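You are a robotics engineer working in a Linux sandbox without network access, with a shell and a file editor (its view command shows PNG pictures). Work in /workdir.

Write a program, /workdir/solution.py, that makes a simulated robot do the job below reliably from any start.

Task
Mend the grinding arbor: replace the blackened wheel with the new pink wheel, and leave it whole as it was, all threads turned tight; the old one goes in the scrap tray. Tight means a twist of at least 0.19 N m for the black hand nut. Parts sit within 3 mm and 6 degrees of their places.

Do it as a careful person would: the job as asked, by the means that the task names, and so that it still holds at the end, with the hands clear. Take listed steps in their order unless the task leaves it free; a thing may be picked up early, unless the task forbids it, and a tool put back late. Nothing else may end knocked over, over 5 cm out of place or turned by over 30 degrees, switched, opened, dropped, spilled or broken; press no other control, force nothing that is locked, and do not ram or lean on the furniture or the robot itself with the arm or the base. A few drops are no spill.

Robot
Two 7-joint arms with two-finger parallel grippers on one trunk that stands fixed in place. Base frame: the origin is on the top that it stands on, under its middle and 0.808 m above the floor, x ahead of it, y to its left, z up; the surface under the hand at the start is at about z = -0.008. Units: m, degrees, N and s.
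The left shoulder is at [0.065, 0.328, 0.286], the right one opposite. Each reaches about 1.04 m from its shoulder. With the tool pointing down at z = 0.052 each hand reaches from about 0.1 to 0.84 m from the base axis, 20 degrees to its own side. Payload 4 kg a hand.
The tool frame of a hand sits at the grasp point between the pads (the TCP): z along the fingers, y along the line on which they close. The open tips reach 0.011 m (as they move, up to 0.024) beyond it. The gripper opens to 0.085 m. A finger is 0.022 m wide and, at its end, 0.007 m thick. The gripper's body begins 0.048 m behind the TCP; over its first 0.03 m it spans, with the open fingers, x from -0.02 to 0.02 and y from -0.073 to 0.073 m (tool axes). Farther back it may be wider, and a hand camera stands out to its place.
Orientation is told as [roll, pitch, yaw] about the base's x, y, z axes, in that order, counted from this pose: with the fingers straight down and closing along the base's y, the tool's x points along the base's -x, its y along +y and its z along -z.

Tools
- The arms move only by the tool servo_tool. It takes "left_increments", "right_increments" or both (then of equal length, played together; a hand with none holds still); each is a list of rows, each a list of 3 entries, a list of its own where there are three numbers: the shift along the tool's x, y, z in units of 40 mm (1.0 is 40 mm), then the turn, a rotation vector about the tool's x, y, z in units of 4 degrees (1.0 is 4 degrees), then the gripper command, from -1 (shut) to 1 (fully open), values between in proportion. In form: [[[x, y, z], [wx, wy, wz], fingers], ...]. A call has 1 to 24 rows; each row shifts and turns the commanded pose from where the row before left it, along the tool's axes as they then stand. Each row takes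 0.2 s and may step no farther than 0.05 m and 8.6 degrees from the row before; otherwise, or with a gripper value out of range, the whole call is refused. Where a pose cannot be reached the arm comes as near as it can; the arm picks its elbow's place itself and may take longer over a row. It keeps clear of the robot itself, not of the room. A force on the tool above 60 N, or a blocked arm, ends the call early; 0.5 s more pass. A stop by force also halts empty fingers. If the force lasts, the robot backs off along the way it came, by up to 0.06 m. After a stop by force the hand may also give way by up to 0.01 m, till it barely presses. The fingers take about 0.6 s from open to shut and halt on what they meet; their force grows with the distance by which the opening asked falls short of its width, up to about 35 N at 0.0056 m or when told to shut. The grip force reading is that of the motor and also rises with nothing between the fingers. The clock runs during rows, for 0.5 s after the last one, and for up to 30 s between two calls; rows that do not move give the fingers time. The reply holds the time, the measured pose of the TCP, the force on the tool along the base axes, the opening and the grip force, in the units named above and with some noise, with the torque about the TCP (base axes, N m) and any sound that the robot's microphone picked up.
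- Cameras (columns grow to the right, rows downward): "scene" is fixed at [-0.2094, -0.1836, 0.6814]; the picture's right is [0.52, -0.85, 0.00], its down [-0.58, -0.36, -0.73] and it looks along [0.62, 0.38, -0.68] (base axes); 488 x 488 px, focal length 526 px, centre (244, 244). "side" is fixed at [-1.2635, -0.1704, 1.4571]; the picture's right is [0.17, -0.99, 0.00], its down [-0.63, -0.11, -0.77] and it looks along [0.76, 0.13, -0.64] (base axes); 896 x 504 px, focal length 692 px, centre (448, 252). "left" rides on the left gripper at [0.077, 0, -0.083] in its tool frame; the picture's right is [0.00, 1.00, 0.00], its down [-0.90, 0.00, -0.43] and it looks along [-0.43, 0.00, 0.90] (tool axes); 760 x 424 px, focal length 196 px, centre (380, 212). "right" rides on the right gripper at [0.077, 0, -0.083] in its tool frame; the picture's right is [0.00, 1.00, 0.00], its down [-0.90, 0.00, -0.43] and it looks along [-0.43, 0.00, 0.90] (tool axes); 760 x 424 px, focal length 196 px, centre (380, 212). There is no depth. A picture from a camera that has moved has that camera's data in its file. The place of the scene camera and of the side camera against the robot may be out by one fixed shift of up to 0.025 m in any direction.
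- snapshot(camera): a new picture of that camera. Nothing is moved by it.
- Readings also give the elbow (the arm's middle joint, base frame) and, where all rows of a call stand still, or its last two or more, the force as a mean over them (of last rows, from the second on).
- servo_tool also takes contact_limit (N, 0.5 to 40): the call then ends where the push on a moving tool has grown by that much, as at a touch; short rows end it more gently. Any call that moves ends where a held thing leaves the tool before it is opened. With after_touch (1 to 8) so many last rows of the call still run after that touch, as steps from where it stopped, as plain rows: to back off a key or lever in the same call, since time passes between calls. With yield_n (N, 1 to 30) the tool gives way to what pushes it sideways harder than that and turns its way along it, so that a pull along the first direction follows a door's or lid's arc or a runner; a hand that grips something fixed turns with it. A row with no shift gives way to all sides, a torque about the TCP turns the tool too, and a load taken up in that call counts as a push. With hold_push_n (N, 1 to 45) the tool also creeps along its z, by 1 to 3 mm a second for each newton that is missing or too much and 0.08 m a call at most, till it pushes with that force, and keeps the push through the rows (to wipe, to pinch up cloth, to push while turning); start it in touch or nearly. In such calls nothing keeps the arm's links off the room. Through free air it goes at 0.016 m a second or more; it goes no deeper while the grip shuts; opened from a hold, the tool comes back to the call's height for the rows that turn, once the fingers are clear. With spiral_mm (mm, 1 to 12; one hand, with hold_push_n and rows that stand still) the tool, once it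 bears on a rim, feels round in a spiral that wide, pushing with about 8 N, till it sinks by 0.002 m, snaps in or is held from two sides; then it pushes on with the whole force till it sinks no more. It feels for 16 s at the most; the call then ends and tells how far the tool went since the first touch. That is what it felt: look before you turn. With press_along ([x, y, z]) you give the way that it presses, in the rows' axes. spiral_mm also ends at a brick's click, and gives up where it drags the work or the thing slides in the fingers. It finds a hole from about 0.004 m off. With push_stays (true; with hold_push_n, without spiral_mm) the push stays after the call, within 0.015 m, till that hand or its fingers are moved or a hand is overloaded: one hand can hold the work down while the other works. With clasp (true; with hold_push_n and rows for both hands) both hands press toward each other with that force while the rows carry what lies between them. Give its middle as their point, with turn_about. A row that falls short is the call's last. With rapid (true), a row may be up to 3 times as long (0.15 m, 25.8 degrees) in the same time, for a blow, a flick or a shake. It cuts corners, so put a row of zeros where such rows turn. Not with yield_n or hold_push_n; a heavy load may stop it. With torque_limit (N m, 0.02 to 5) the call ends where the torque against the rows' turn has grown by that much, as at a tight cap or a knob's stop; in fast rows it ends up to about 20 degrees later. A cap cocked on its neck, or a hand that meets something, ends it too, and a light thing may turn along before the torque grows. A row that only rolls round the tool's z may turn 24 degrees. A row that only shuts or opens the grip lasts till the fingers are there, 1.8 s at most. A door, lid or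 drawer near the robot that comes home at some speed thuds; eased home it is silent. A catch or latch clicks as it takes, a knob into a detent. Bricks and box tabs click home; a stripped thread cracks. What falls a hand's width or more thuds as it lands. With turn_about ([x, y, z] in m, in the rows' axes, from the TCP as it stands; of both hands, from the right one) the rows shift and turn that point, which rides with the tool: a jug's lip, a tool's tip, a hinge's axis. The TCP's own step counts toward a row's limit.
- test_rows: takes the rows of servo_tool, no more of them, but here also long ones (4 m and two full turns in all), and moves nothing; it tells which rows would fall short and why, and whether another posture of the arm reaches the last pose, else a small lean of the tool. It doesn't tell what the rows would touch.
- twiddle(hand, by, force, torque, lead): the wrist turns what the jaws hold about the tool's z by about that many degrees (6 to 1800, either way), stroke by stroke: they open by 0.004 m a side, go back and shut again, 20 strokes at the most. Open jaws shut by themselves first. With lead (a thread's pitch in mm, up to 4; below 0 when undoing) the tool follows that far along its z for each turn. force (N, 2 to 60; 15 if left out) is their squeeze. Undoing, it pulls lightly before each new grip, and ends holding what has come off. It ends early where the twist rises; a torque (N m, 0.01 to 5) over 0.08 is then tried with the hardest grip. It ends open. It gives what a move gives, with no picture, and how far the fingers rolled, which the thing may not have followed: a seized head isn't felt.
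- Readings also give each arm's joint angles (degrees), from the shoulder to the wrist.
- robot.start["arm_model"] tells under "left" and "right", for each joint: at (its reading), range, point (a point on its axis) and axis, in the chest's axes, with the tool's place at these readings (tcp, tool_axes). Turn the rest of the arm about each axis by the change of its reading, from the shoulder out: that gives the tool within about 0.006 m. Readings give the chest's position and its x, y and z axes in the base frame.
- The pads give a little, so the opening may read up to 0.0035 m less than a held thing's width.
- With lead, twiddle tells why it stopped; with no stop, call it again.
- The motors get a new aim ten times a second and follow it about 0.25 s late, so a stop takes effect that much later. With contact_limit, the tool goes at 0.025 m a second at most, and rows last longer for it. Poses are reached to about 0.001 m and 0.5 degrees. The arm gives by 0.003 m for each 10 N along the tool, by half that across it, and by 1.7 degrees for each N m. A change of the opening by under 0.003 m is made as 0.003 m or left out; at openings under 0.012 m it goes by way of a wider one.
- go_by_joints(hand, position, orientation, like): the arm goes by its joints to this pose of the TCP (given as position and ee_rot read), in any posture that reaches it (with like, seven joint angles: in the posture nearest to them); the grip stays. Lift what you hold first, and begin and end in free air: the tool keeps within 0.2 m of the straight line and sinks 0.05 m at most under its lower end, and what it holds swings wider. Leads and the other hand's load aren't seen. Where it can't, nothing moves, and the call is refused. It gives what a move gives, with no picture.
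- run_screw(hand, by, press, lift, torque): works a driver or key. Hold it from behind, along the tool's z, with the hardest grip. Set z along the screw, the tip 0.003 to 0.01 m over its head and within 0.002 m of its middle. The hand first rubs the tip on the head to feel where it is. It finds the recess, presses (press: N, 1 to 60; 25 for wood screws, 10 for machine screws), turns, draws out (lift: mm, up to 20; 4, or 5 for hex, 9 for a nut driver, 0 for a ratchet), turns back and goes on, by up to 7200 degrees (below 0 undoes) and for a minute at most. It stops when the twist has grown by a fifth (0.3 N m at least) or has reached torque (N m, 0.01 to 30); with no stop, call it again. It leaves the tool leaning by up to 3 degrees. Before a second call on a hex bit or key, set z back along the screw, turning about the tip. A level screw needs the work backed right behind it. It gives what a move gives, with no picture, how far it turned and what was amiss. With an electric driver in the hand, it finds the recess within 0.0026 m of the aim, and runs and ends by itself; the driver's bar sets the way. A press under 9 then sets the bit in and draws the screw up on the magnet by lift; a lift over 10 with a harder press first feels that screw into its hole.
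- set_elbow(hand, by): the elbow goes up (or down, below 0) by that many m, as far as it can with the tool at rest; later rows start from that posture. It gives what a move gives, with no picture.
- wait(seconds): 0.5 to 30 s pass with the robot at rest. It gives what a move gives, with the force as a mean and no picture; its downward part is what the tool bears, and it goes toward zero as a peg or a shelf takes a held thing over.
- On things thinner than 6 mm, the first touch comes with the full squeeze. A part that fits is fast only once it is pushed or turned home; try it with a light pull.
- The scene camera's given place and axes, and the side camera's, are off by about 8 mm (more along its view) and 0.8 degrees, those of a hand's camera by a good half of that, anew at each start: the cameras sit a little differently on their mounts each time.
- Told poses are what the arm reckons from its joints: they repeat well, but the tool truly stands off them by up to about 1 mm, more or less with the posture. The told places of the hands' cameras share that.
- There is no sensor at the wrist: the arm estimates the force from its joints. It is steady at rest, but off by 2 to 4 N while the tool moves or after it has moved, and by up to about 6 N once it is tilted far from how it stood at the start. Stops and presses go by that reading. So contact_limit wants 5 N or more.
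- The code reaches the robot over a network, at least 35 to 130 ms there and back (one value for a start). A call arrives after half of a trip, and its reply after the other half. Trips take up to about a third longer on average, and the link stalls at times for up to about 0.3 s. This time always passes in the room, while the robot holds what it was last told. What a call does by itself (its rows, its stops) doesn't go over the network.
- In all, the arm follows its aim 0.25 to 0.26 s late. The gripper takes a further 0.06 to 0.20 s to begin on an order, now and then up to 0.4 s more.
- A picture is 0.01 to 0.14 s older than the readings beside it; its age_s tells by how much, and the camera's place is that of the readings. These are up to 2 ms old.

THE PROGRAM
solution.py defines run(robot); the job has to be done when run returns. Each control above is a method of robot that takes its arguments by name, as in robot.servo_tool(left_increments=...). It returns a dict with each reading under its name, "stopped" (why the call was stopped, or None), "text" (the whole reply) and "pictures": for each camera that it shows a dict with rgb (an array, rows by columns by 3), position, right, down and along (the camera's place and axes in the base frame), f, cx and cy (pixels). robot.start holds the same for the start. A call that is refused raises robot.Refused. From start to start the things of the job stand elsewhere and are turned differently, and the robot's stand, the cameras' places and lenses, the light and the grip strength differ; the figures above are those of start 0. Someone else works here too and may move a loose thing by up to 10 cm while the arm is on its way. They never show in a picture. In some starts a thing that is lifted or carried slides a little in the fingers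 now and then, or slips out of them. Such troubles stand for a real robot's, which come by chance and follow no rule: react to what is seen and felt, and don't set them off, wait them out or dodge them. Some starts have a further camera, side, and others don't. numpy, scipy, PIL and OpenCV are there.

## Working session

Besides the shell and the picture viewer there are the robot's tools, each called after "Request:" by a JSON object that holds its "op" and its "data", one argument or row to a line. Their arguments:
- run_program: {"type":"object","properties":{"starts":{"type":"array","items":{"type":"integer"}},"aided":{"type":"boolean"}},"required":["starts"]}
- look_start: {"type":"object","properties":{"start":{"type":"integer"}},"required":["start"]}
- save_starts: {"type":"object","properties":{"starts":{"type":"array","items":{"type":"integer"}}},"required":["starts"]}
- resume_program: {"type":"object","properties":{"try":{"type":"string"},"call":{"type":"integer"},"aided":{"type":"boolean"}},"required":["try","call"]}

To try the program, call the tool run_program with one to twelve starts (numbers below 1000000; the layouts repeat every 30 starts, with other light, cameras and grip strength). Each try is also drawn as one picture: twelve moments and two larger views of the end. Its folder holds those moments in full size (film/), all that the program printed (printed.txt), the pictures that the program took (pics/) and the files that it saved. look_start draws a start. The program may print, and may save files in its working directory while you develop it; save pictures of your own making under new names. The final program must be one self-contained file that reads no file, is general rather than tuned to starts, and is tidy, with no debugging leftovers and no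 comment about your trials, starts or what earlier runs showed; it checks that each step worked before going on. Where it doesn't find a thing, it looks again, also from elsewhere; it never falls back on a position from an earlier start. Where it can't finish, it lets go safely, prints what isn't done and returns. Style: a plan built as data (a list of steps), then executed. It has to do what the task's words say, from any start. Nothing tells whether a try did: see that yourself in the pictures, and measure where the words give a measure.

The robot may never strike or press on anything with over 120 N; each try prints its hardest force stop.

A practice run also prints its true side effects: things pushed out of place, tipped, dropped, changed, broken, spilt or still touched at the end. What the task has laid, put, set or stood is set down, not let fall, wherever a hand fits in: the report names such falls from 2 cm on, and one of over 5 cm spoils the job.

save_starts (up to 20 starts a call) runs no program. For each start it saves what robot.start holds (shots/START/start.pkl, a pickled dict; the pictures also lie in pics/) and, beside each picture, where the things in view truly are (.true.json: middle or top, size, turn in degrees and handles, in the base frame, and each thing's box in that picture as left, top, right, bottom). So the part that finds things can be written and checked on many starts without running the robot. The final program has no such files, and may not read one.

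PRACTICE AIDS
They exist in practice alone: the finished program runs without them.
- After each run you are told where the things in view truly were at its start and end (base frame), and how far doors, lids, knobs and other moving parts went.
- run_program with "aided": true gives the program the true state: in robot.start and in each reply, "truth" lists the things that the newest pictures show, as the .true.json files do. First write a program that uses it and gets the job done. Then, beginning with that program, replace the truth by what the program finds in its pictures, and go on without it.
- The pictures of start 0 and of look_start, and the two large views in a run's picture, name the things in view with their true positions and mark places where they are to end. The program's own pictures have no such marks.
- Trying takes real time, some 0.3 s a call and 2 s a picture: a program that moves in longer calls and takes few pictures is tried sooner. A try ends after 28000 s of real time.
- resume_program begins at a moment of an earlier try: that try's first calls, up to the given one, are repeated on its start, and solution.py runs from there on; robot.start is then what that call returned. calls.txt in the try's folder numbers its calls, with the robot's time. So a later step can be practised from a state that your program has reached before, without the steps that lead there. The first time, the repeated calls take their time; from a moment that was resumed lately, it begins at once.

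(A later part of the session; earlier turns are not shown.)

```bash
cd /workdir && cat src/30_arm.py
```

```text
# ---------------------------------------------------------------------------
# The arms
# ---------------------------------------------------------------------------

UPPER_ARM, FOREARM, HAND_LENGTH = 0.4208, 0.3143, 0.31
FULL_OPENING = 0.085
CAMERA_OFFSET = 0.077
SHIFT_UNIT, TURN_UNIT, MAX_ROWS = 0.04, 4.0, 24

# A pose of the tool: heading is the side on which its camera stands, and the
# fingers point down, leaning toward that side by lean.
Pose = namedtuple("Pose", "place heading lean")


def tool_axes(heading, lean):
    ahead, cos, sin = toward(heading), np.cos(np.radians(lean)), np.sin(np.radians(lean))
    return np.column_stack([ahead * cos + UP * sin, toward(heading - 90), ahead * sin - UP * cos])


def posed(target, anchor, heading, lean):
    """The pose that brings anchor, a point in the tool's frame, to target."""
    return Pose(target - tool_axes(heading, lean) @ anchor, heading, lean)


def raised(pose, by):
    return pose._replace(place=pose.place + by * UP)


def fingertip(opening):
    """How far the fingertips reach beyond the TCP."""
    return np.sqrt(0.05715 ** 2 - (opening / 2 - 0.0049) ** 2) - 0.0325


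def grasp_pose(ring, heading, lean):
    """The pose that takes a ring across its middle, as low down as the fingertips may go."""
    sin, cos = abs(np.sin(np.radians(lean))), np.cos(np.radians(lean))
    above = max(0.002 + 0.008 * cos + 0.011 * sin - half_height(ring), 0.0)
    anchor = UP * (fingertip(2 * ring.part.radius) - 0.008)
    return posed(ring.centre + above * UP, anchor, heading, lean)


def level_lean(load):
    """The lean at which a held ring lies level, or as nearly so as the hand may lean."""
    return float(np.clip(-np.degrees(np.arctan(load.axis[0] / load.axis[2])), -20, 55))


class Hand:
    """One arm with its gripper and its camera."""

    def __init__(self, robot, side):
        self.robot, self.side = robot, side
        self.sign = 1 if side == "right" else -1
        self.shoulder = np.array([0.06, -0.33 * self.sign, 0.286])
        self.reply = robot.start
        self.opening = FULL_OPENING     # as last asked
        self.aim = None                 # the pose last asked, unless the arm was stopped since
        self.mount = None               # the camera's correction, once it is known
        self.load = None                # the held Ring, in the tool's frame
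        self.parked = False

    # -- readings

    def reading(self, name):
        return np.asarray(self.reply[f"{self.side}_{name}"], float)

    @property
    def axes(self):
        turn = Rotation.from_euler("xyz", self.reading("ee_rot"), degrees=True)
        return turn.as_matrix() @ np.diag([-1.0, 1.0, -1.0])

    @property
    def pose(self):
        """The present pose, with its heading wound as far as the wrist is."""
        axes = self.axes
        lean = np.degrees(np.arctan2(axes[2, 0], -axes[2, 2]))
        pose = Pose(self.reading("position"), bearing(axes[:, 1]) + 90, lean)
        return self.wound(pose, self.sign * self.reading("joint angles")[6])

    @property
    def carried(self):
        """The held ring in the base frame."""
        part, centre, axis = self.load
        return Ring(part, self.reading("position") + self.axes @ centre, self.axes @ axis)

    @property
    def contorted(self):
        """Whether the wrist has flipped over, which leaves it too little room to turn."""
        joints = self.reading("joint angles")
        return abs(self.pose.lean) < 5 and (joints[5] < -5 or abs(joints[4]) > 105)

    # -- what the arm can do

    def wrist(self, pose):
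        return pose.place - HAND_LENGTH * tool_axes(pose.heading, pose.lean)[:, 2]

    def outward(self, pose):
        """The heading at which the wrist's last joint is in the middle of its range."""
        return bearing(self.wrist(pose) - self.shoulder)

    def wound(self, pose, twist=0.0):
        """The same pose, its heading within half a turn of this twist of the wrist."""
        middle = self.outward(pose) + twist
        return pose._replace(heading=middle + wrap(pose.heading - middle))

    def elbow(self, wrist, swing=0):
        """The elbow's place when it has swung aside from the top by this angle."""
        span = np.linalg.norm(wrist - self.shoulder)
        out = (wrist - self.shoulder) / span
        top = unit(UP - out[2] * out)
        aside = toward(swing)[:2] @ [top, toward(bearing(out) + 90)]
        along = min((span ** 2 + UPPER_ARM ** 2 - FOREARM ** 2) / (2 * span), UPPER_ARM)
        return self.shoulder + along * out + np.sqrt(UPPER_ARM ** 2 - along ** 2) * aside

    def strain(self, pose):
        """How near the arm comes to its limits: 0 is at ease, over 1 is out of reach."""
        wrist = self.wrist(pose)
        span = np.linalg.norm(wrist - self.shoulder)
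        straight = unit(wrist - self.elbow(wrist)) @ unit(pose.place - wrist)
        return max(abs(span - 0.495) / 0.228, 0.2 / apart(wrist, self.shoulder),
                   np.degrees(np.arccos(np.clip(straight, -1, 1))) / 112,
                   abs(pose.heading - self.outward(pose)) / 168)

    def body(self, pose, opening, load):
        """Spheres (x, y, z, radius) that cover the hand, its load and wherever the arm may swing."""
        half, tip = opening / 2, fingertip(opening)
        paired = np.array([(0, half + 0.005, tip - 0.011, 0.012), (0, half + 0.008, tip - 0.03, 0.014),
                           (0, half + 0.018, tip - 0.05, 0.018), (0, 0.045, -0.075, 0.03),
                           (0.055, 0.025, -0.155, 0.028)])
        spheres = [paired, paired * [1, -1, 1, 1], [(0, 0, -z, 0.047) for z in (0.11, 0.16, 0.21, 0.26)],
                   [(0.083, 0, -0.097, 0.03), (-0.035, 0, -0.095, 0.03)]]
        if load is not None:
            thick = load.part.height / 2
            across = np.cross(load.axis, [0.0, 1.0, 0.0])
            for x, y, _ in map(toward, range(0, 360, 45)):
                rim = load.centre + (x * across + y * np.array([0, 1, 0])) * (load.part.radius - thick)
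                spheres.append([(*rim, thick)])
        spheres = np.concatenate(spheres)
        spheres[:, :3] = pose.place + spheres[:, :3] @ tool_axes(pose.heading, pose.lean).T
        wrist = self.wrist(pose)
        elbows = np.array([self.elbow(wrist, swing) for swing in (-60, 0, 60)])
        links = np.concatenate([np.linspace(wrist, elbows, 4), np.linspace(elbows, self.shoulder, 5)[1:3]])
        return np.concatenate([spheres, np.insert(links.reshape(-1, 3), 3, 0.055, axis=1)])

    def sweep(self, start, end, arc=0.0, step=0.035):
        """Poses from start to end, straight (arc 0) or round the shoulder (arc 1)."""
        radii = [apart(pose.place, self.shoulder) for pose in (start, end)]
        angles = [bearing(pose.place - self.shoulder) for pose in (start, end)]
        length = max(np.linalg.norm(end.place - start.place), arc * np.linalg.norm(
            [radii[1] - radii[0], max(radii) * np.radians(angles[1] - angles[0]), end.place[2] - start.place[2]]))
        turn = np.hypot(end.heading - start.heading, end.lean - start.lean)
        count = max(1, int(np.ceil(max(length / step, turn / 7.8))))
        poses = []
        for share in np.arange(1, count + 1) / count:
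            mix = np.array([1 - share, share])
            straight = mix @ [start.place, end.place]
            curved = at_height(self.shoulder + (mix @ radii) * toward(mix @ angles), straight[2])
            poses.append(Pose(straight + arc * (curved - straight),
                              mix @ [start.heading, end.heading], mix @ [start.lean, end.lean]))
        return poses

    def can_follow(self, poses):
        every = int(np.ceil(len(poses) / MAX_ROWS))
        rows = self.rows(poses[::-every][::-1])
        return not self.robot.test_rows(**{f"{self.side}_increments": rows}).get(
            f"{self.side} hand would fall short")

    # -- moving

    def row(self, shift=np.zeros(3), turn=np.zeros(3)):
        return [(shift / SHIFT_UNIT).tolist(), (turn / TURN_UNIT).tolist(),
                float(2 * self.opening / FULL_OPENING - 1)]

    def rows(self, poses):
        """Rows through these poses.  They make up for only a part of the present
        error, since the joints stick a little and would else overshoot."""
        place, axes, rows = self.reading("position"), self.axes, []
        if self.aim is not None and np.linalg.norm(self.aim.place - place) < 0.003:
            lag = Rotation.from_matrix(tool_axes(self.aim.heading, self.aim.lean) @ axes.T).as_rotvec()
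            place = place + 0.6 * (self.aim.place - place)
            axes = Rotation.from_rotvec(0.6 * lag).as_matrix() @ axes
        for pose in poses:
            after = tool_axes(pose.heading, pose.lean)
            turn = Rotation.from_matrix(axes.T @ after).as_rotvec(degrees=True)
            rows.append(self.row(axes.T @ (pose.place - place), turn))
            place, axes = pose.place, after
        return rows

    def play(self, rows, aim, **options):
        """Play rows that lead to aim; tells whether they ran to their end without a stop."""
        self.aim = None
        for first in range(0, len(rows), MAX_ROWS):
            self.reply = self.robot.servo_tool(
                **{f"{self.side}_increments": rows[first:first + MAX_ROWS]}, **options)
            self.feel_load()
            if self.reply["stopped"]:
                return False
        if aim is not None and abs(wrap(aim.heading - self.pose.heading)) < 1 and "hold_push_n" not in options:
            self.aim = aim
        return True

    def feel_load(self):
        if self.load is None:
            return
        part = self.load.part
        if "left the tool" in str(self.reply["stopped"]) or self.reading("gripper_width") < 1.4 * part.radius:
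            raise Slip(self.carried)

    def follow(self, poses):
        """Move through free air."""
        if not self.play(self.rows(poses), poses[-1]) or np.linalg.norm(self.pose.place - poses[-1].place) > 0.02:
            raise Setback(f"the {self.side} hand did not get where it was sent")

    def move(self, pose, step=0.035):
        self.follow(self.sweep(self.pose, self.wound(pose), step=step))

    def probe(self, pose, force, step=0.004):
        """Move gently toward a pose; tells whether something stopped the hand."""
        rows = self.rows(self.sweep(self.pose, self.wound(pose), step=step))
        return not self.play(rows, pose, contact_limit=force)

    def roll(self, heading, **options):
        """Turn an upright hand on the spot; tells whether it got there without a stop."""
        turn = self.pose.heading - heading
        count = int(abs(turn) // 22) + 1
        aim = self.aim and self.aim._replace(heading=self.aim.heading - turn)
        return self.play([self.row(turn=UP * turn / count)] * count, aim, **options)

    def set_jaws(self, opening):
        self.opening = min(opening, FULL_OPENING)
        if opening > 0:
            self.load = None
        self.play([self.row()], self.aim)

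    def shut_on(self, part):
        """Shut the fingers; tells whether they hold something as wide as this part."""
        self.set_jaws(0.0)
        return abs(self.reading("gripper_width") - 2 * part.radius) < 0.0035

    def take_up(self, ring, pose):
        """Note that the ring, which the fingers centre between them, was grasped at pose."""
        axes = tool_axes(pose.heading, pose.lean)
        centre, axis = axes.T @ (ring.centre - pose.place), axes.T @ ring.axis
        self.load = Ring(ring.part, centre * [1, 0, 1], unit(axis * [1, 0, 1]))

    def rest(self):
        self.reply = self.robot.wait(seconds=0.5)
        self.feel_load()

    def tidy_elbow(self):
        """Turning the wrist swings the elbow out; bring it back on top."""
        if self.reading("elbow")[2] < self.elbow(self.wrist(self.pose))[2] - 0.02:
            self.reply = self.robot.set_elbow(hand=self.side, by=0.3)
            self.feel_load()

    def rise(self, z):
        """Go up to this height, drawing in as far as the arm's length requires."""
        start = self.pose
        end = raised(start, max(z - start.place[2], 0.0))
        out = self.wrist(end) - self.shoulder
        excess = max(apart(out, (0, 0)) - np.sqrt(0.7 ** 2 - out[2] ** 2), 0.0)
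        end = end._replace(place=end.place - excess * toward(bearing(out)))
        self.play(self.rows(self.sweep(start, end)), None)

    def unfold(self, pose):
        """Go to an upright pose high over the bench, in the arm's plain posture."""
        self.aim, out = None, self.outward(pose)
        like = [self.sign * out, 5, 0, 90, 0, 85, self.sign * wrap(pose.heading - out)]
        self.reply = self.robot.go_by_joints(
            hand=self.side, position=pose.place.tolist(),
            orientation=[0.0, 0.0, float(wrap(pose.heading - 180))], like=[float(a) for a in like])

    def look(self):
        self.rest()
        picture = self.robot.snapshot(camera=self.side)["pictures"][self.side]
        return View(picture) if self.mount is None else View(picture, self.mount)
```

```bash
cd /workdir && sed -n 1,330p src/50_job.py
```

```text
# ---------------------------------------------------------------------------
# The job
# ---------------------------------------------------------------------------

TIGHT = 0.25                # N m, with a margin over the twist that is asked for
STROKE = 240                # of the wrist on the nut
ATTEMPTS = 6                # for each step
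LOOKOUT_HEIGHT = 0.42
# Where the left hand looks over the bench from, as (x, y, heading); the right one mirrors it.
LOOKOUTS = [(0.36, 0.20, -90), (0.38, 0.33, 90), (0.52, 0.18, 0), (0.30, 0.18, -150)]

# A way to hold things: with which hand, leaning by how much.
Stance = namedtuple("Stance", "hand lean")


def lookout(hand, number):
    x, y, heading = LOOKOUTS[number]
    return Pose(np.array([x, -hand.sign * y, LOOKOUT_HEIGHT]), -hand.sign * heading, 0)


class Job:
    def __init__(self, robot):
        self.robot = robot
        self.bench = Bench()
        self.hands = [Hand(robot, "right"), Hand(robot, "left")]
        self.hand = None            # the one that works on the arbor
        self.overviews = []         # hand pictures that show where the table is bare

    @property
    def upright(self):
        return Stance(self.hand, 0)

    # -- getting about

    def stances(self):
        """All ways to hold things, with how much of a detour each is."""
        return {Stance(hand, lean): abs(lean) / 40 + (lean < 0) / 4 + (hand is not self.hand)
                for hand in self.hands for lean in (0, 15, -15, 30, 45, 55)}

    def effort(self, stance, ring):
        """How awkward it is to take or leave a ring at its place."""
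        return min(self.bench.effort(stance.hand, grasp_pose(ring, heading, stance.lean),
                                     2 * ring.part.radius + 0.012, ring.part) for heading in HEADINGS)

    def stance_for(self, wanted, *rings):
        """A stance for the first of these rings that is within reach: the wanted one, if it will do."""
        for ring in rings:
            if self.effort(wanted, ring) < 2:
                return wanted
            efforts = {stance: self.effort(stance, ring) + detour for stance, detour in self.stances().items()}
            if np.isfinite(min(efforts.values())):
                return min(efforts, key=efforts.get)
        raise Setback(f"no hand reaches the place of the {rings[0].part.name}")

    def go(self, hand, poses, lift=0.0, opening=None, ignore=None):
        """Bring the hand to lift above the easiest of these poses, and return that pose."""
        for other in self.hands:
            if other is not hand and not other.parked:
                self.park(other)
        hand.parked = False
        with suppress(NoWay):
            pose = self.travel(hand, poses, lift, opening, ignore)
            if not hand.contorted:
                return pose
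        hand.rise(LOOKOUT_HEIGHT)
        hand.unfold(lookout(hand, 0))
        return self.travel(hand, poses, lift, opening, ignore)

    def travel(self, hand, poses, lift=0.0, opening=None, ignore=None):
        poses, heading = [hand.wound(pose) for pose in poses], hand.pose.heading
        efforts = [self.bench.effort(hand, pose, opening, ignore) + abs(pose.heading - heading) / 600
                   + (hand.strain(raised(pose, lift)) >= 1) * 1e6 for pose in poses]
        for pose in [poses[k] for k in np.argsort(efforts)[:8] if efforts[k] < 1e6]:
            for path in islice(self.bench.routes(hand, raised(pose, lift)), 0, 8, 3):
                if hand.can_follow(path + [pose]):
                    hand.follow(path)
                    hand.tidy_elbow()
                    return pose
        raise NoWay(f"the {hand.side} hand finds no way to its place")

    def park(self, hand):
        """Swing an idle hand out to its side, though not toward the wall behind the leaflet."""
        for swing in (70, 35, 0):
            heading = -hand.sign * swing
            place = at_height(hand.shoulder + 0.33 * toward(heading), LOOKOUT_HEIGHT)
            if self.bench.leaflet is not None and in_frame(self.bench.leaflet, place)[1] < LEAFLET_DEPTH:
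                break
        self.travel(hand, [Pose(place, heading + turn, 0) for turn in (0, 45, -45)])
        hand.parked = True

    def look_down(self, stance, place, depth, headings=HEADINGS):
        """A picture from straight over a place that is about depth beyond the TCP."""
        self.go(stance.hand, [posed(place, [CAMERA_OFFSET, 0, depth + more], heading, stance.lean)
                              for more in (0, 0.04, 0.1) for heading in headings])
        return stance.hand.look()

    # -- finding things

    def overview(self, number):
        """Pictures of the whole bench, with the hands at one of their lookouts."""
        for hand in self.hands:
            hand.rise(LOOKOUT_HEIGHT)
        for hand in sorted(self.hands, key=lambda hand: -hand.sign * hand.pose.place[1]):
            hand.unfold(lookout(hand, number))
            hand.parked = False
        views = [hand.look() for hand in self.hands]
        for camera in sorted(set(self.robot.start["pictures"]) - {"left", "right"}):
            views.append(View(self.robot.snapshot(camera=camera)["pictures"][camera]))
        return views

    def chart(self, views):
        """Note where these pictures show the things; returns the names of those not seen."""
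        bench, missing = self.bench, []

        def best(part, build, z):
            found = sightings(views, part, build, bench.table + z, (0.52, 0.05), 0.6)
            return found[0][1] if found and max(found[0][0]) > 0.62 else None

        if self.hand is None:
            place = best(GREEN, lambda p: stacked([PLATE] + bench.stack, at_height(p, bench.table)), 0.08)
            if place is None:
                return ["arbor"]
            bench.foot = at_height(place, bench.table)
        for part in (PINK, BLUE):
            place = best(part, lambda p, part=part: [Ring(part, p)], part.height / 2)
            if place is None:
                missing.append(part.name)
            else:
                bench.loose[part] = Ring(part, place)
        share, tray = max((find_tray(view, bench.table) for view in views), key=lambda found: found[0])
        if share > 0.3:
            bench.tray = tray
        bench.leaflet = find_leaflet(views[-8:], bench.foot, bench.table) or bench.leaflet
        return missing + [name for name in ("tray", "leaflet") if getattr(bench, name) is None]

    def calibrate_on(self, stance, rings, touch=False):
        """Look at some rings from all round, to learn how the hand's camera sits.

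        With touch, their height is felt as well.  Returns how far they stand off
        their supposed place, and the pictures.
        """
        hand, top = stance.hand, rings[-1].centre + UP * rings[-1].part.height / 2
        out, views = bearing(top - hand.shoulder), []
        for twist, offset, depth in [(-120, 0, 0.13), (-120, 1, 0.05), (-60, 0, 0.05), (0, 1, 0.05),
                                     (60, 0, 0.05), (120, 1, 0.05), (120, 0, 0.13)]:
            poses = [posed(top, [offset * CAMERA_OFFSET, 0, depth], out + twist + more, stance.lean)
                     for more in (-10, 10)]
            with suppress(Setback):
                self.go(hand, poses)
                views.append(hand.look())
        if len(views) < 3:
            raise Setback(f"the {hand.side} hand cannot look at the {rings[-1].part.name} from all round")
        mount, shift, quality = calibrate(views, rings)
        if touch and quality > 0.3:
            shift[2] = self.feel_height(hand, top + shift) - top[2]
            mount, more, quality = calibrate(views, [r._replace(centre=r.centre + shift) for r in rings])
            shift += more
        if quality < 0.4:
            raise Setback(f"the {rings[-1].part.name} is not clear enough in the {hand.side} camera")
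        hand.mount = mount
        return shift, views

    def feel_height(self, hand, place):
        """Touch a surface with the shut fingers, and return its height."""
        tip = fingertip(0.0)
        pose = self.go(hand, [posed(place + 0.025 * UP, UP * tip, heading, 0) for heading in HEADINGS])
        hand.set_jaws(0.0)
        hand.move(raised(pose, -0.005))
        touched = hand.probe(raised(pose, -0.05), 6, step=0.0019)
        hand.rest()
        height = hand.pose.place[2] - tip
        hand.move(pose)
        hand.set_jaws(FULL_OPENING)
        if not touched:
            raise Setback("the fingers felt nothing where the nut should be")
        return height

    def candidates(self, views, part, near, reach):
        """Rings that might be this loose part, the likeliest first."""
        z = self.bench.table + part.height / 2
        return [Ring(part, place) for _, place in sightings(views, part, lambda p: [Ring(part, p)], z, near, reach)
                if self.bench.distance(place[None], part)[0] > 0.005]

    def leads(self, part, wanted):
        """Places where a loose part may lie, found by looking ever more widely."""
        last = self.bench.loose[part]
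        yield last
        yield from self.candidates([self.look_at(last, wanted, 0.22)[0]], part, last.centre, 0.35)[:3]
        for number in range(len(LOOKOUTS)):
            yield from self.candidates(self.overview(number), part, (0.45, 0.0), 0.65)[:3]

    def look_at(self, ring, wanted, depth):
        """A picture from over a ring, and the stance in which it was taken."""
        self.bench.loose[ring.part] = ring
        stance = self.stance_for(wanted, ring, ring._replace(centre=ring.centre + 0.16 * UP))
        return self.look_down(stance, ring.centre, depth), stance

    def examine(self, guess, wanted):
        """Measure a part from close by; returns its ring, or None if it isn't about there."""
        for _ in range(3):
            view, stance = self.look_at(guess, wanted, 0.05)
            for ring in self.candidates([view], guess.part, guess.centre, 0.15):
                shift, quality = measure([view], [ring], (0.005, 0.005, 0.005))
                if quality > 0.4:
                    break
            else:
                return None
            if apart(ring.centre, guess.centre) < 0.02:
                if stance.hand.mount is None:
                    shift = self.calibrate_on(stance, [ring])[0]
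                else:
                    shift = measure([view], [ring])[0]
                return ring._replace(centre=ring.centre + shift * [1, 1, 0])
            guess = ring
        return None

    def locate(self, part, wanted):
        """Find a loose part, wherever it has got to."""
        last, tried = self.bench.loose[part], []
        for guess in self.leads(part, wanted):
            if sum(apart(guess.centre, place) < 0.02 for place in tried) < 2:
                tried.append(guess.centre)
                ring = self.examine(guess, wanted)
                self.bench.loose[part] = ring or last
                if ring is not None:
                    return ring
        raise Setback(f"the {part.name} is nowhere to be seen")

    def locate_tray(self, stance):
        """Look at the tray from above, again until it is where it was thought to be."""
        bench, depth = self.bench, 0.19
        for _ in range(5):
            share, tray = find_tray(self.look_down(stance, bench.tray.place, depth), bench.table)
            if share < 0.25:
                depth = 0.3
                continue
            moved, bench.tray = apart(tray.place, bench.tray.place), tray
            if moved < 0.015:
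                return
        raise Setback("the scrap tray is not to be seen")

    def rise_on_spindle(self, part):
        """Look how far over its seat the topmost part on the spindle stands."""
        bench = self.bench
        self.go(self.hand, [self.spindle_pose(NUT, 0.045, twist) for twist in (0, -60, 60)])
        view = self.hand.look()
        if part is NUT:
            return nut_rise(view, bench.foot) or 0.0
        below = stacked(bench.stack[-2:-1], bench.foot)
        rises = np.arange(0, SPINDLE_TOP - part.seat + 0.002, 0.001)
        return max(rises, key=lambda rise: support(view, below + stacked([part], bench.foot + rise * UP))
                   + 0.05 * (rise < 0.002))

    # -- taking and leaving

    def take(self, part, stance):
        """Get a part into the hand, level, wherever it is now."""
        for _ in range(5):
            holder = next((hand for hand in self.hands if hand.load is not None), None)
            if holder is None:
                holder = self.lift_off(part) if part in self.bench.stack else self.pick_up(part, stance)
            if holder is stance.hand and abs(level_lean(holder.load) - stance.lean) < 2:
                return
            self.lay_aside(holder, stance)
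        raise Setback(f"the {part.name} cannot be taken the right way")

    def pick_up(self, part, wanted):
        """Take a loose part, in the wanted stance if it lies within reach of that."""
        for _ in range(3):
            ring = self.locate(part, wanted)
            hand, lean = self.stance_for(wanted, ring)
            opening, lift = 2 * part.radius + 0.018, 2 * half_height(ring) + 0.012
            hand.set_jaws(opening)
            poses = [grasp_pose(ring, heading, lean) for heading in HEADINGS]
            pose = self.go(hand, poses, lift, opening - 0.006, part)
            if match(hand.look(), [ring], 0.003)[0] > 0.3:
                break
        else:
            raise Setback(f"the {part.name} is not where it was seen")
        hand.move(raised(pose, lift - 0.008))
        hand.probe(pose, 8, step=0.003)
        hand.rest()
        grasp = hand.pose
        if grasp.place[2] > pose.place[2] + 0.003:
            raise Setback(f"the fingers met something beside the {part.name}")
        if not hand.shut_on(part):
            raise Setback(f"the fingers missed the {part.name}")
        hand.take_up(self.bench.loose.pop(part), grasp)
        hand.look()
        hand.move(raised(pose, 0.03), step=0.01)
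        return hand

    def spindle_pose(self, part, rise, twist):
        """The pose that grasps a part on the spindle."""
        ring, = stacked([part], self.bench.foot + rise * UP)
        return grasp_pose(ring, bearing(ring.centre - self.hand.shoulder) + twist, 0)

    def reach_round(self, part, rise, twist):
        """Bring the open fingers round a part on the spindle."""
        hand, pose = self.hand, self.spindle_pose(part, rise, twist)
        lift = SPINDLE_TOP + 0.025 - part.seat - rise
        hand.set_jaws(2 * part.radius + 0.012)
        self.go(hand, [pose], lift, ignore=part)
        hand.move(raised(pose, lift - 0.01))
        if hand.probe(raised(pose, 0.004), 10):
            raise Setback(f"the fingers met something beside the {part.name}")
        hand.move(pose)

    def grip_on_spindle(self, part):
        if not self.hand.shut_on(part):
            self.bench.stack.remove(part)
            self.bench.drop(part, self.bench.foot)
            raise Setback(f"the {part.name} is not on the spindle")

    def lift_off(self, part):
        hand, rise = self.hand, self.rise_on_spindle(part)
        if part is NUT:
            self.unscrew(rise)
        else:
            self.reach_round(part, rise, 0)
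            grasp = hand.pose
            self.grip_on_spindle(part)
            hand.take_up(stacked([part], self.bench.foot + rise * UP)[0], grasp)
        self.bench.stack.remove(part)
        self.draw_up()
        return hand

    def held_at(self, level):
        """The pose that holds the load on the spindle's axis, its underside level over the table."""
```

```bash
cd /workdir && sed -n 330,600p src/50_job.py
```

```text
        """The pose that holds the load on the spindle's axis, its underside level over the table."""
        part, centre, _ = self.hand.load
        return posed(self.bench.foot + UP * (level + part.height / 2), centre, self.hand.pose.heading, 0)

    def held_level(self):
        ring = self.hand.carried
        return ring.centre[2] - ring.part.height / 2 - self.bench.table

    def draw_up(self):
        """Draw the load off the spindle, turning it a little where it sticks."""
        hand = self.hand
        for turn in (15, -30, 30, -30, 30):
            if not hand.probe(self.held_at(SPINDLE_TOP + 0.022), 14):
                return
            hand.roll(hand.pose.heading + turn)
        raise Setback(f"the {hand.load.part.name} sticks on the spindle")

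    def free_spot(self, part, stances):
        """A ring on bare table near the arbor, with room round it, that suits all these stances."""
        bench = self.bench
        spots = level_grid(bench.foot, 0.3, 0.02, bench.table).reshape(-1, 3)
        patches = spots[:, None] + level_grid((0, 0), 0.03, 0.015, 0.0).reshape(-1, 3)
        bare = np.mean(np.any([bare_table(view, patches) for view in self.overviews], axis=0), axis=1) > 0.95
        room, away = bench.distance(spots, part), apart(spots, bench.foot)
        cost = (away + 4 * np.maximum(0.08 - room, 0) + 0.3 * ~bare
                + 2 * np.maximum(abs(apart(spots, self.hand.shoulder) - 0.48) - 0.12, 0))
        for k in np.argsort(cost):
            ring = Ring(part, spots[k] + UP * part.height / 2)
            if (room[k] > part.radius + 0.02 and (bare[k] or away[k] < 0.2)
                    and all(self.effort(stance, ring) < 1.2 for stance in stances)):
                return ring
        raise Setback(f"there is no room on the table for the {part.name}")

    def lay_aside(self, hand, next_stance):
        stance = Stance(hand, level_lean(hand.load))
        self.set_down(hand, self.free_spot(hand.load.part, [stance, next_stance]))

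    def set_down(self, hand, ring):
        """Lower the load till it rests where ring is, and let go of it."""
        part, opening = ring.part, 2 * ring.part.radius + 0.01
        poses = [posed(ring.centre, hand.load.centre, heading, level_lean(hand.load)) for heading in HEADINGS]
        pose = self.go(hand, poses, 0.045, opening)
        hand.move(raised(pose, 0.038))
        if not hand.probe(raised(pose, -0.012), 6, step=0.0025) or hand.pose.place[2] > pose.place[2] + 0.012:
            hand.move(raised(pose, 0.06), step=0.01)
            raise Setback(f"the {part.name} found no proper rest")
        self.bench.loose[part] = ring._replace(centre=at_height(hand.carried.centre, ring.centre[2]))
        hand.set_jaws(opening)
        hand.move(raised(hand.pose, 0.045), step=0.015)

    # -- the nut

    def regrip_nut(self, rise, twist):
        """Turn the open fingers back and shut them on the nut; returns its rise."""
        hand, pose = self.hand, self.spindle_pose(NUT, rise, twist)
        hand.set_jaws(2 * NUT.radius + 0.012)
        hand.roll(pose.heading)
        hand.tidy_elbow()
        hand.move(pose)
        seen = nut_rise(hand.look(), self.bench.foot)
        self.grip_on_spindle(NUT)
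        return rise if seen is None else seen

    def nut_is_free(self):
        """Pull lightly at the held nut."""
        return not self.hand.probe(raised(self.hand.pose, 0.007), 8, step=0.001)

    def unscrew(self, rise):
        hand = self.hand
        self.reach_round(NUT, rise, -STROKE / 2)
        for _ in range(20):
            rise = self.regrip_nut(rise, -STROKE / 2)
            ring, grasp = stacked([NUT], self.bench.foot + rise * UP)[0], hand.pose
            hand.roll(grasp.heading + STROKE)
            rise = min(rise + THREAD_PITCH * STROKE / 360, THREAD_LENGTH)
            if rise > THREAD_LENGTH - 0.003 and self.nut_is_free():
                hand.take_up(ring, grasp)
                return
        raise Setback("the nut does not come off")

    def nut_twist(self):
        """The twist that the nut bears, read against that with the fingers open."""
        hand = self.hand
        hand.roll(hand.pose.heading - 6)
        hand.rest()
        loaded = hand.reading("wrist_torque")[2]
        hand.set_jaws(2 * NUT.radius + 0.012)
        hand.rest()
        return abs(loaded - hand.reading("wrist_torque")[2])

    # -- putting on

    def present(self, part, twist):
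        """Hold a part centred just over the spindle's tip; tells whether it still sits as grasped."""
        hand = self.hand
        self.take(part, self.upright)
        heading = self.spindle_pose(part, 0.0, twist).heading
        self.go(hand, [self.held_at(SPINDLE_TOP + 0.03)._replace(heading=heading)])
        for gap in (0.02, 0.012):
            hand.move(self.held_at(SPINDLE_TOP + gap), step=0.004)
        hand.look()
        hand.move(self.held_at(SPINDLE_TOP + 0.005), step=0.004)
        return True

    def slide_down(self, part):
        """Lower the load along the spindle; tells whether it reached its seat."""
        hand = self.hand
        if hand.probe(self.held_at(SPINDLE_TOP - 0.009), 8, step=0.002):
            return False
        for turn in (15, -30, 30, -30):
            hand.probe(self.held_at(part.seat - 0.006), 10, step=0.0025)
            if self.held_level() < part.seat + 0.002:
                return True
            hand.roll(hand.pose.heading + turn, hold_push_n=8)
        return False

    # -- the steps

    def survey(self, _):
        """Find the things on the bench and choose the hand for the arbor."""
        bench, views = self.bench, []
        for number in range(len(LOOKOUTS)):
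            views += self.overview(number)
            missing = self.chart(views)
            if not missing:
                break
        if set(missing) - {BLUE.name, "leaflet"}:
            raise Setback("not found: " + ", ".join(missing))
        self.overviews = [view for view in views if is_hand_view(view)]

        def awkwardness(hand):
            nut = stacked([NUT], bench.foot + 0.03 * UP)[0]
            others = [bench.loose[PINK], self.scrap_place()]
            return (3 * self.effort(Stance(hand, 0), nut)
                    + sum(min(self.effort(Stance(hand, 0), ring), 1.5) for ring in others))

        self.hand = min(self.hands, key=awkwardness)

    def gauge(self, _):
        """Measure where the spindle stands, by sight and touch."""
        bench = self.bench
        shift, views = self.calibrate_on(self.upright, stacked([GREEN, FLANGE, NUT], bench.foot), touch=True)
        bench.foot = bench.foot + shift
        bench.table = bench.foot[2]
        self.overviews += [views[0], views[-1]]
        self.chart(self.overviews)

    def take_off(self, part):
        self.take(part, self.upright)
        self.lay_aside(self.hand, self.upright)

    def scrap_place(self):
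        return Ring(WORN, self.bench.tray.place + UP * (TRAY_FLOOR + WORN.height / 2))

    def scrap(self, part):
        stance = self.stance_for(self.upright, self.scrap_place())
        self.take(part, stance)
        self.locate_tray(stance)
        self.set_down(stance.hand, self.scrap_place())
        self.locate_tray(stance)
        inside = np.abs(in_frame(self.bench.tray, self.bench.loose[part].centre)) < TRAY_SIZE / 2
        if not all(inside[:2]):
            raise Setback(f"the {part.name} is not in the tray")

    def put_on(self, part):
        hand = self.hand
        if not (self.present(part, 0) and self.slide_down(part)):
            self.draw_up()
            self.lay_aside(hand, self.upright)
            raise Setback(f"the {part.name} did not go on and needs a new grasp")
        hand.set_jaws(2 * part.radius + 0.012)
        self.bench.stack.append(part)
        hand.move(raised(hand.pose, SPINDLE_TOP + 0.025 - part.seat), step=0.015)

    def start_nut(self, part):
        hand = self.hand
        if self.present(part, 150):
            hand.probe(self.held_at(part.seat), 6, step=0.001)
            hand.roll(hand.pose.heading - 300, hold_push_n=5)
            if not self.nut_is_free():
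                hand.set_jaws(2 * part.radius + 0.012)
                self.bench.stack.append(part)
                return
        self.draw_up()
        self.lay_aside(hand, self.upright)
        raise Setback("the nut did not take the thread and needs a new grasp")

    def tighten(self, part):
        hand, rise = self.hand, THREAD_LENGTH - 0.002
        if apart(hand.pose.place, self.bench.foot) > 0.005:
            self.reach_round(part, 0.004, STROKE / 2)
        for _ in range(20):
            rise = self.regrip_nut(rise, STROKE / 2)
            hand.roll(hand.pose.heading - STROKE, torque_limit=0.5)
            rise = max(rise - THREAD_PITCH * STROKE / 360, 0.0)
            if rise < 0.002 and self.nut_twist() > TIGHT:
                return
        raise Setback("the nut does not come tight")

    def stand_clear(self, _):
        hand = self.hand
        hand.move(raised(hand.pose, 0.05), step=0.01)
        self.park(hand)

    # -- carrying out the plan

    def recover(self, setback):
        """Get the hands free after a setback, and note where a dropped part fell."""
        if isinstance(setback, Slip):
            part, centre, _ = setback.ring
            if apart(centre, self.bench.foot) < part.bore:
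                self.bench.stack.append(part)
            else:
                self.bench.drop(part, centre)
        for hand in self.hands:
            if hand.parked:
                continue
            if isinstance(setback, Slip) or hand.load is None:
                hand.set_jaws(FULL_OPENING)
            hand.probe(raised(hand.pose, 0.04), 15)

    def carry_out(self, step):
        """Do one step, starting it afresh after a setback; tells whether it got done."""
        for _ in range(ATTEMPTS):
            try:
                step.action(self, step.part)
                return True
            except (Setback, self.robot.Refused) as setback:
                print(f"While trying to {step.words}: {setback}.")
                with suppress(Setback, self.robot.Refused):
                    self.recover(setback)
        return False

    def give_up(self):
        """Set down whatever is held and get the hands out of the way."""
        for hand in self.hands:
            with suppress(Setback, self.robot.Refused):
                if hand.load is not None:
                    self.lay_aside(hand, Stance(hand, level_lean(hand.load)))


Step = namedtuple("Step", "action part words")

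PLAN = [
    Step(Job.survey, None, "find the things on the bench"),
    Step(Job.gauge, None, "measure the arbor"),
    Step(Job.take_off, NUT, "unscrew the hand nut"),
    Step(Job.take_off, FLANGE, "take off the flange"),
    Step(Job.take_off, GREEN, "take off the green wheel"),
    Step(Job.take_off, SPACER, "take off the spacer"),
    Step(Job.scrap, WORN, "put the blackened wheel in the scrap tray"),
    Step(Job.put_on, PINK, "put on the pink wheel"),
    Step(Job.put_on, SPACER, "put the spacer back"),
    Step(Job.put_on, GREEN, "put the green wheel back"),
    Step(Job.put_on, FLANGE, "put the flange back"),
    Step(Job.start_nut, NUT, "start the hand nut on its thread"),
    Step(Job.tighten, NUT, "turn the hand nut tight"),
    Step(Job.stand_clear, None, "take the hands away"),
]


def run(robot):
    job = Job(robot)
    for number, step in enumerate(PLAN):
        if not job.carry_out(step):
            job.give_up()
            print("Not done: " + "; ".join(step.words for step in PLAN[number:]) + ".")
            return
    print("The arbor is mended and the blackened wheel is in the scrap tray.")
```

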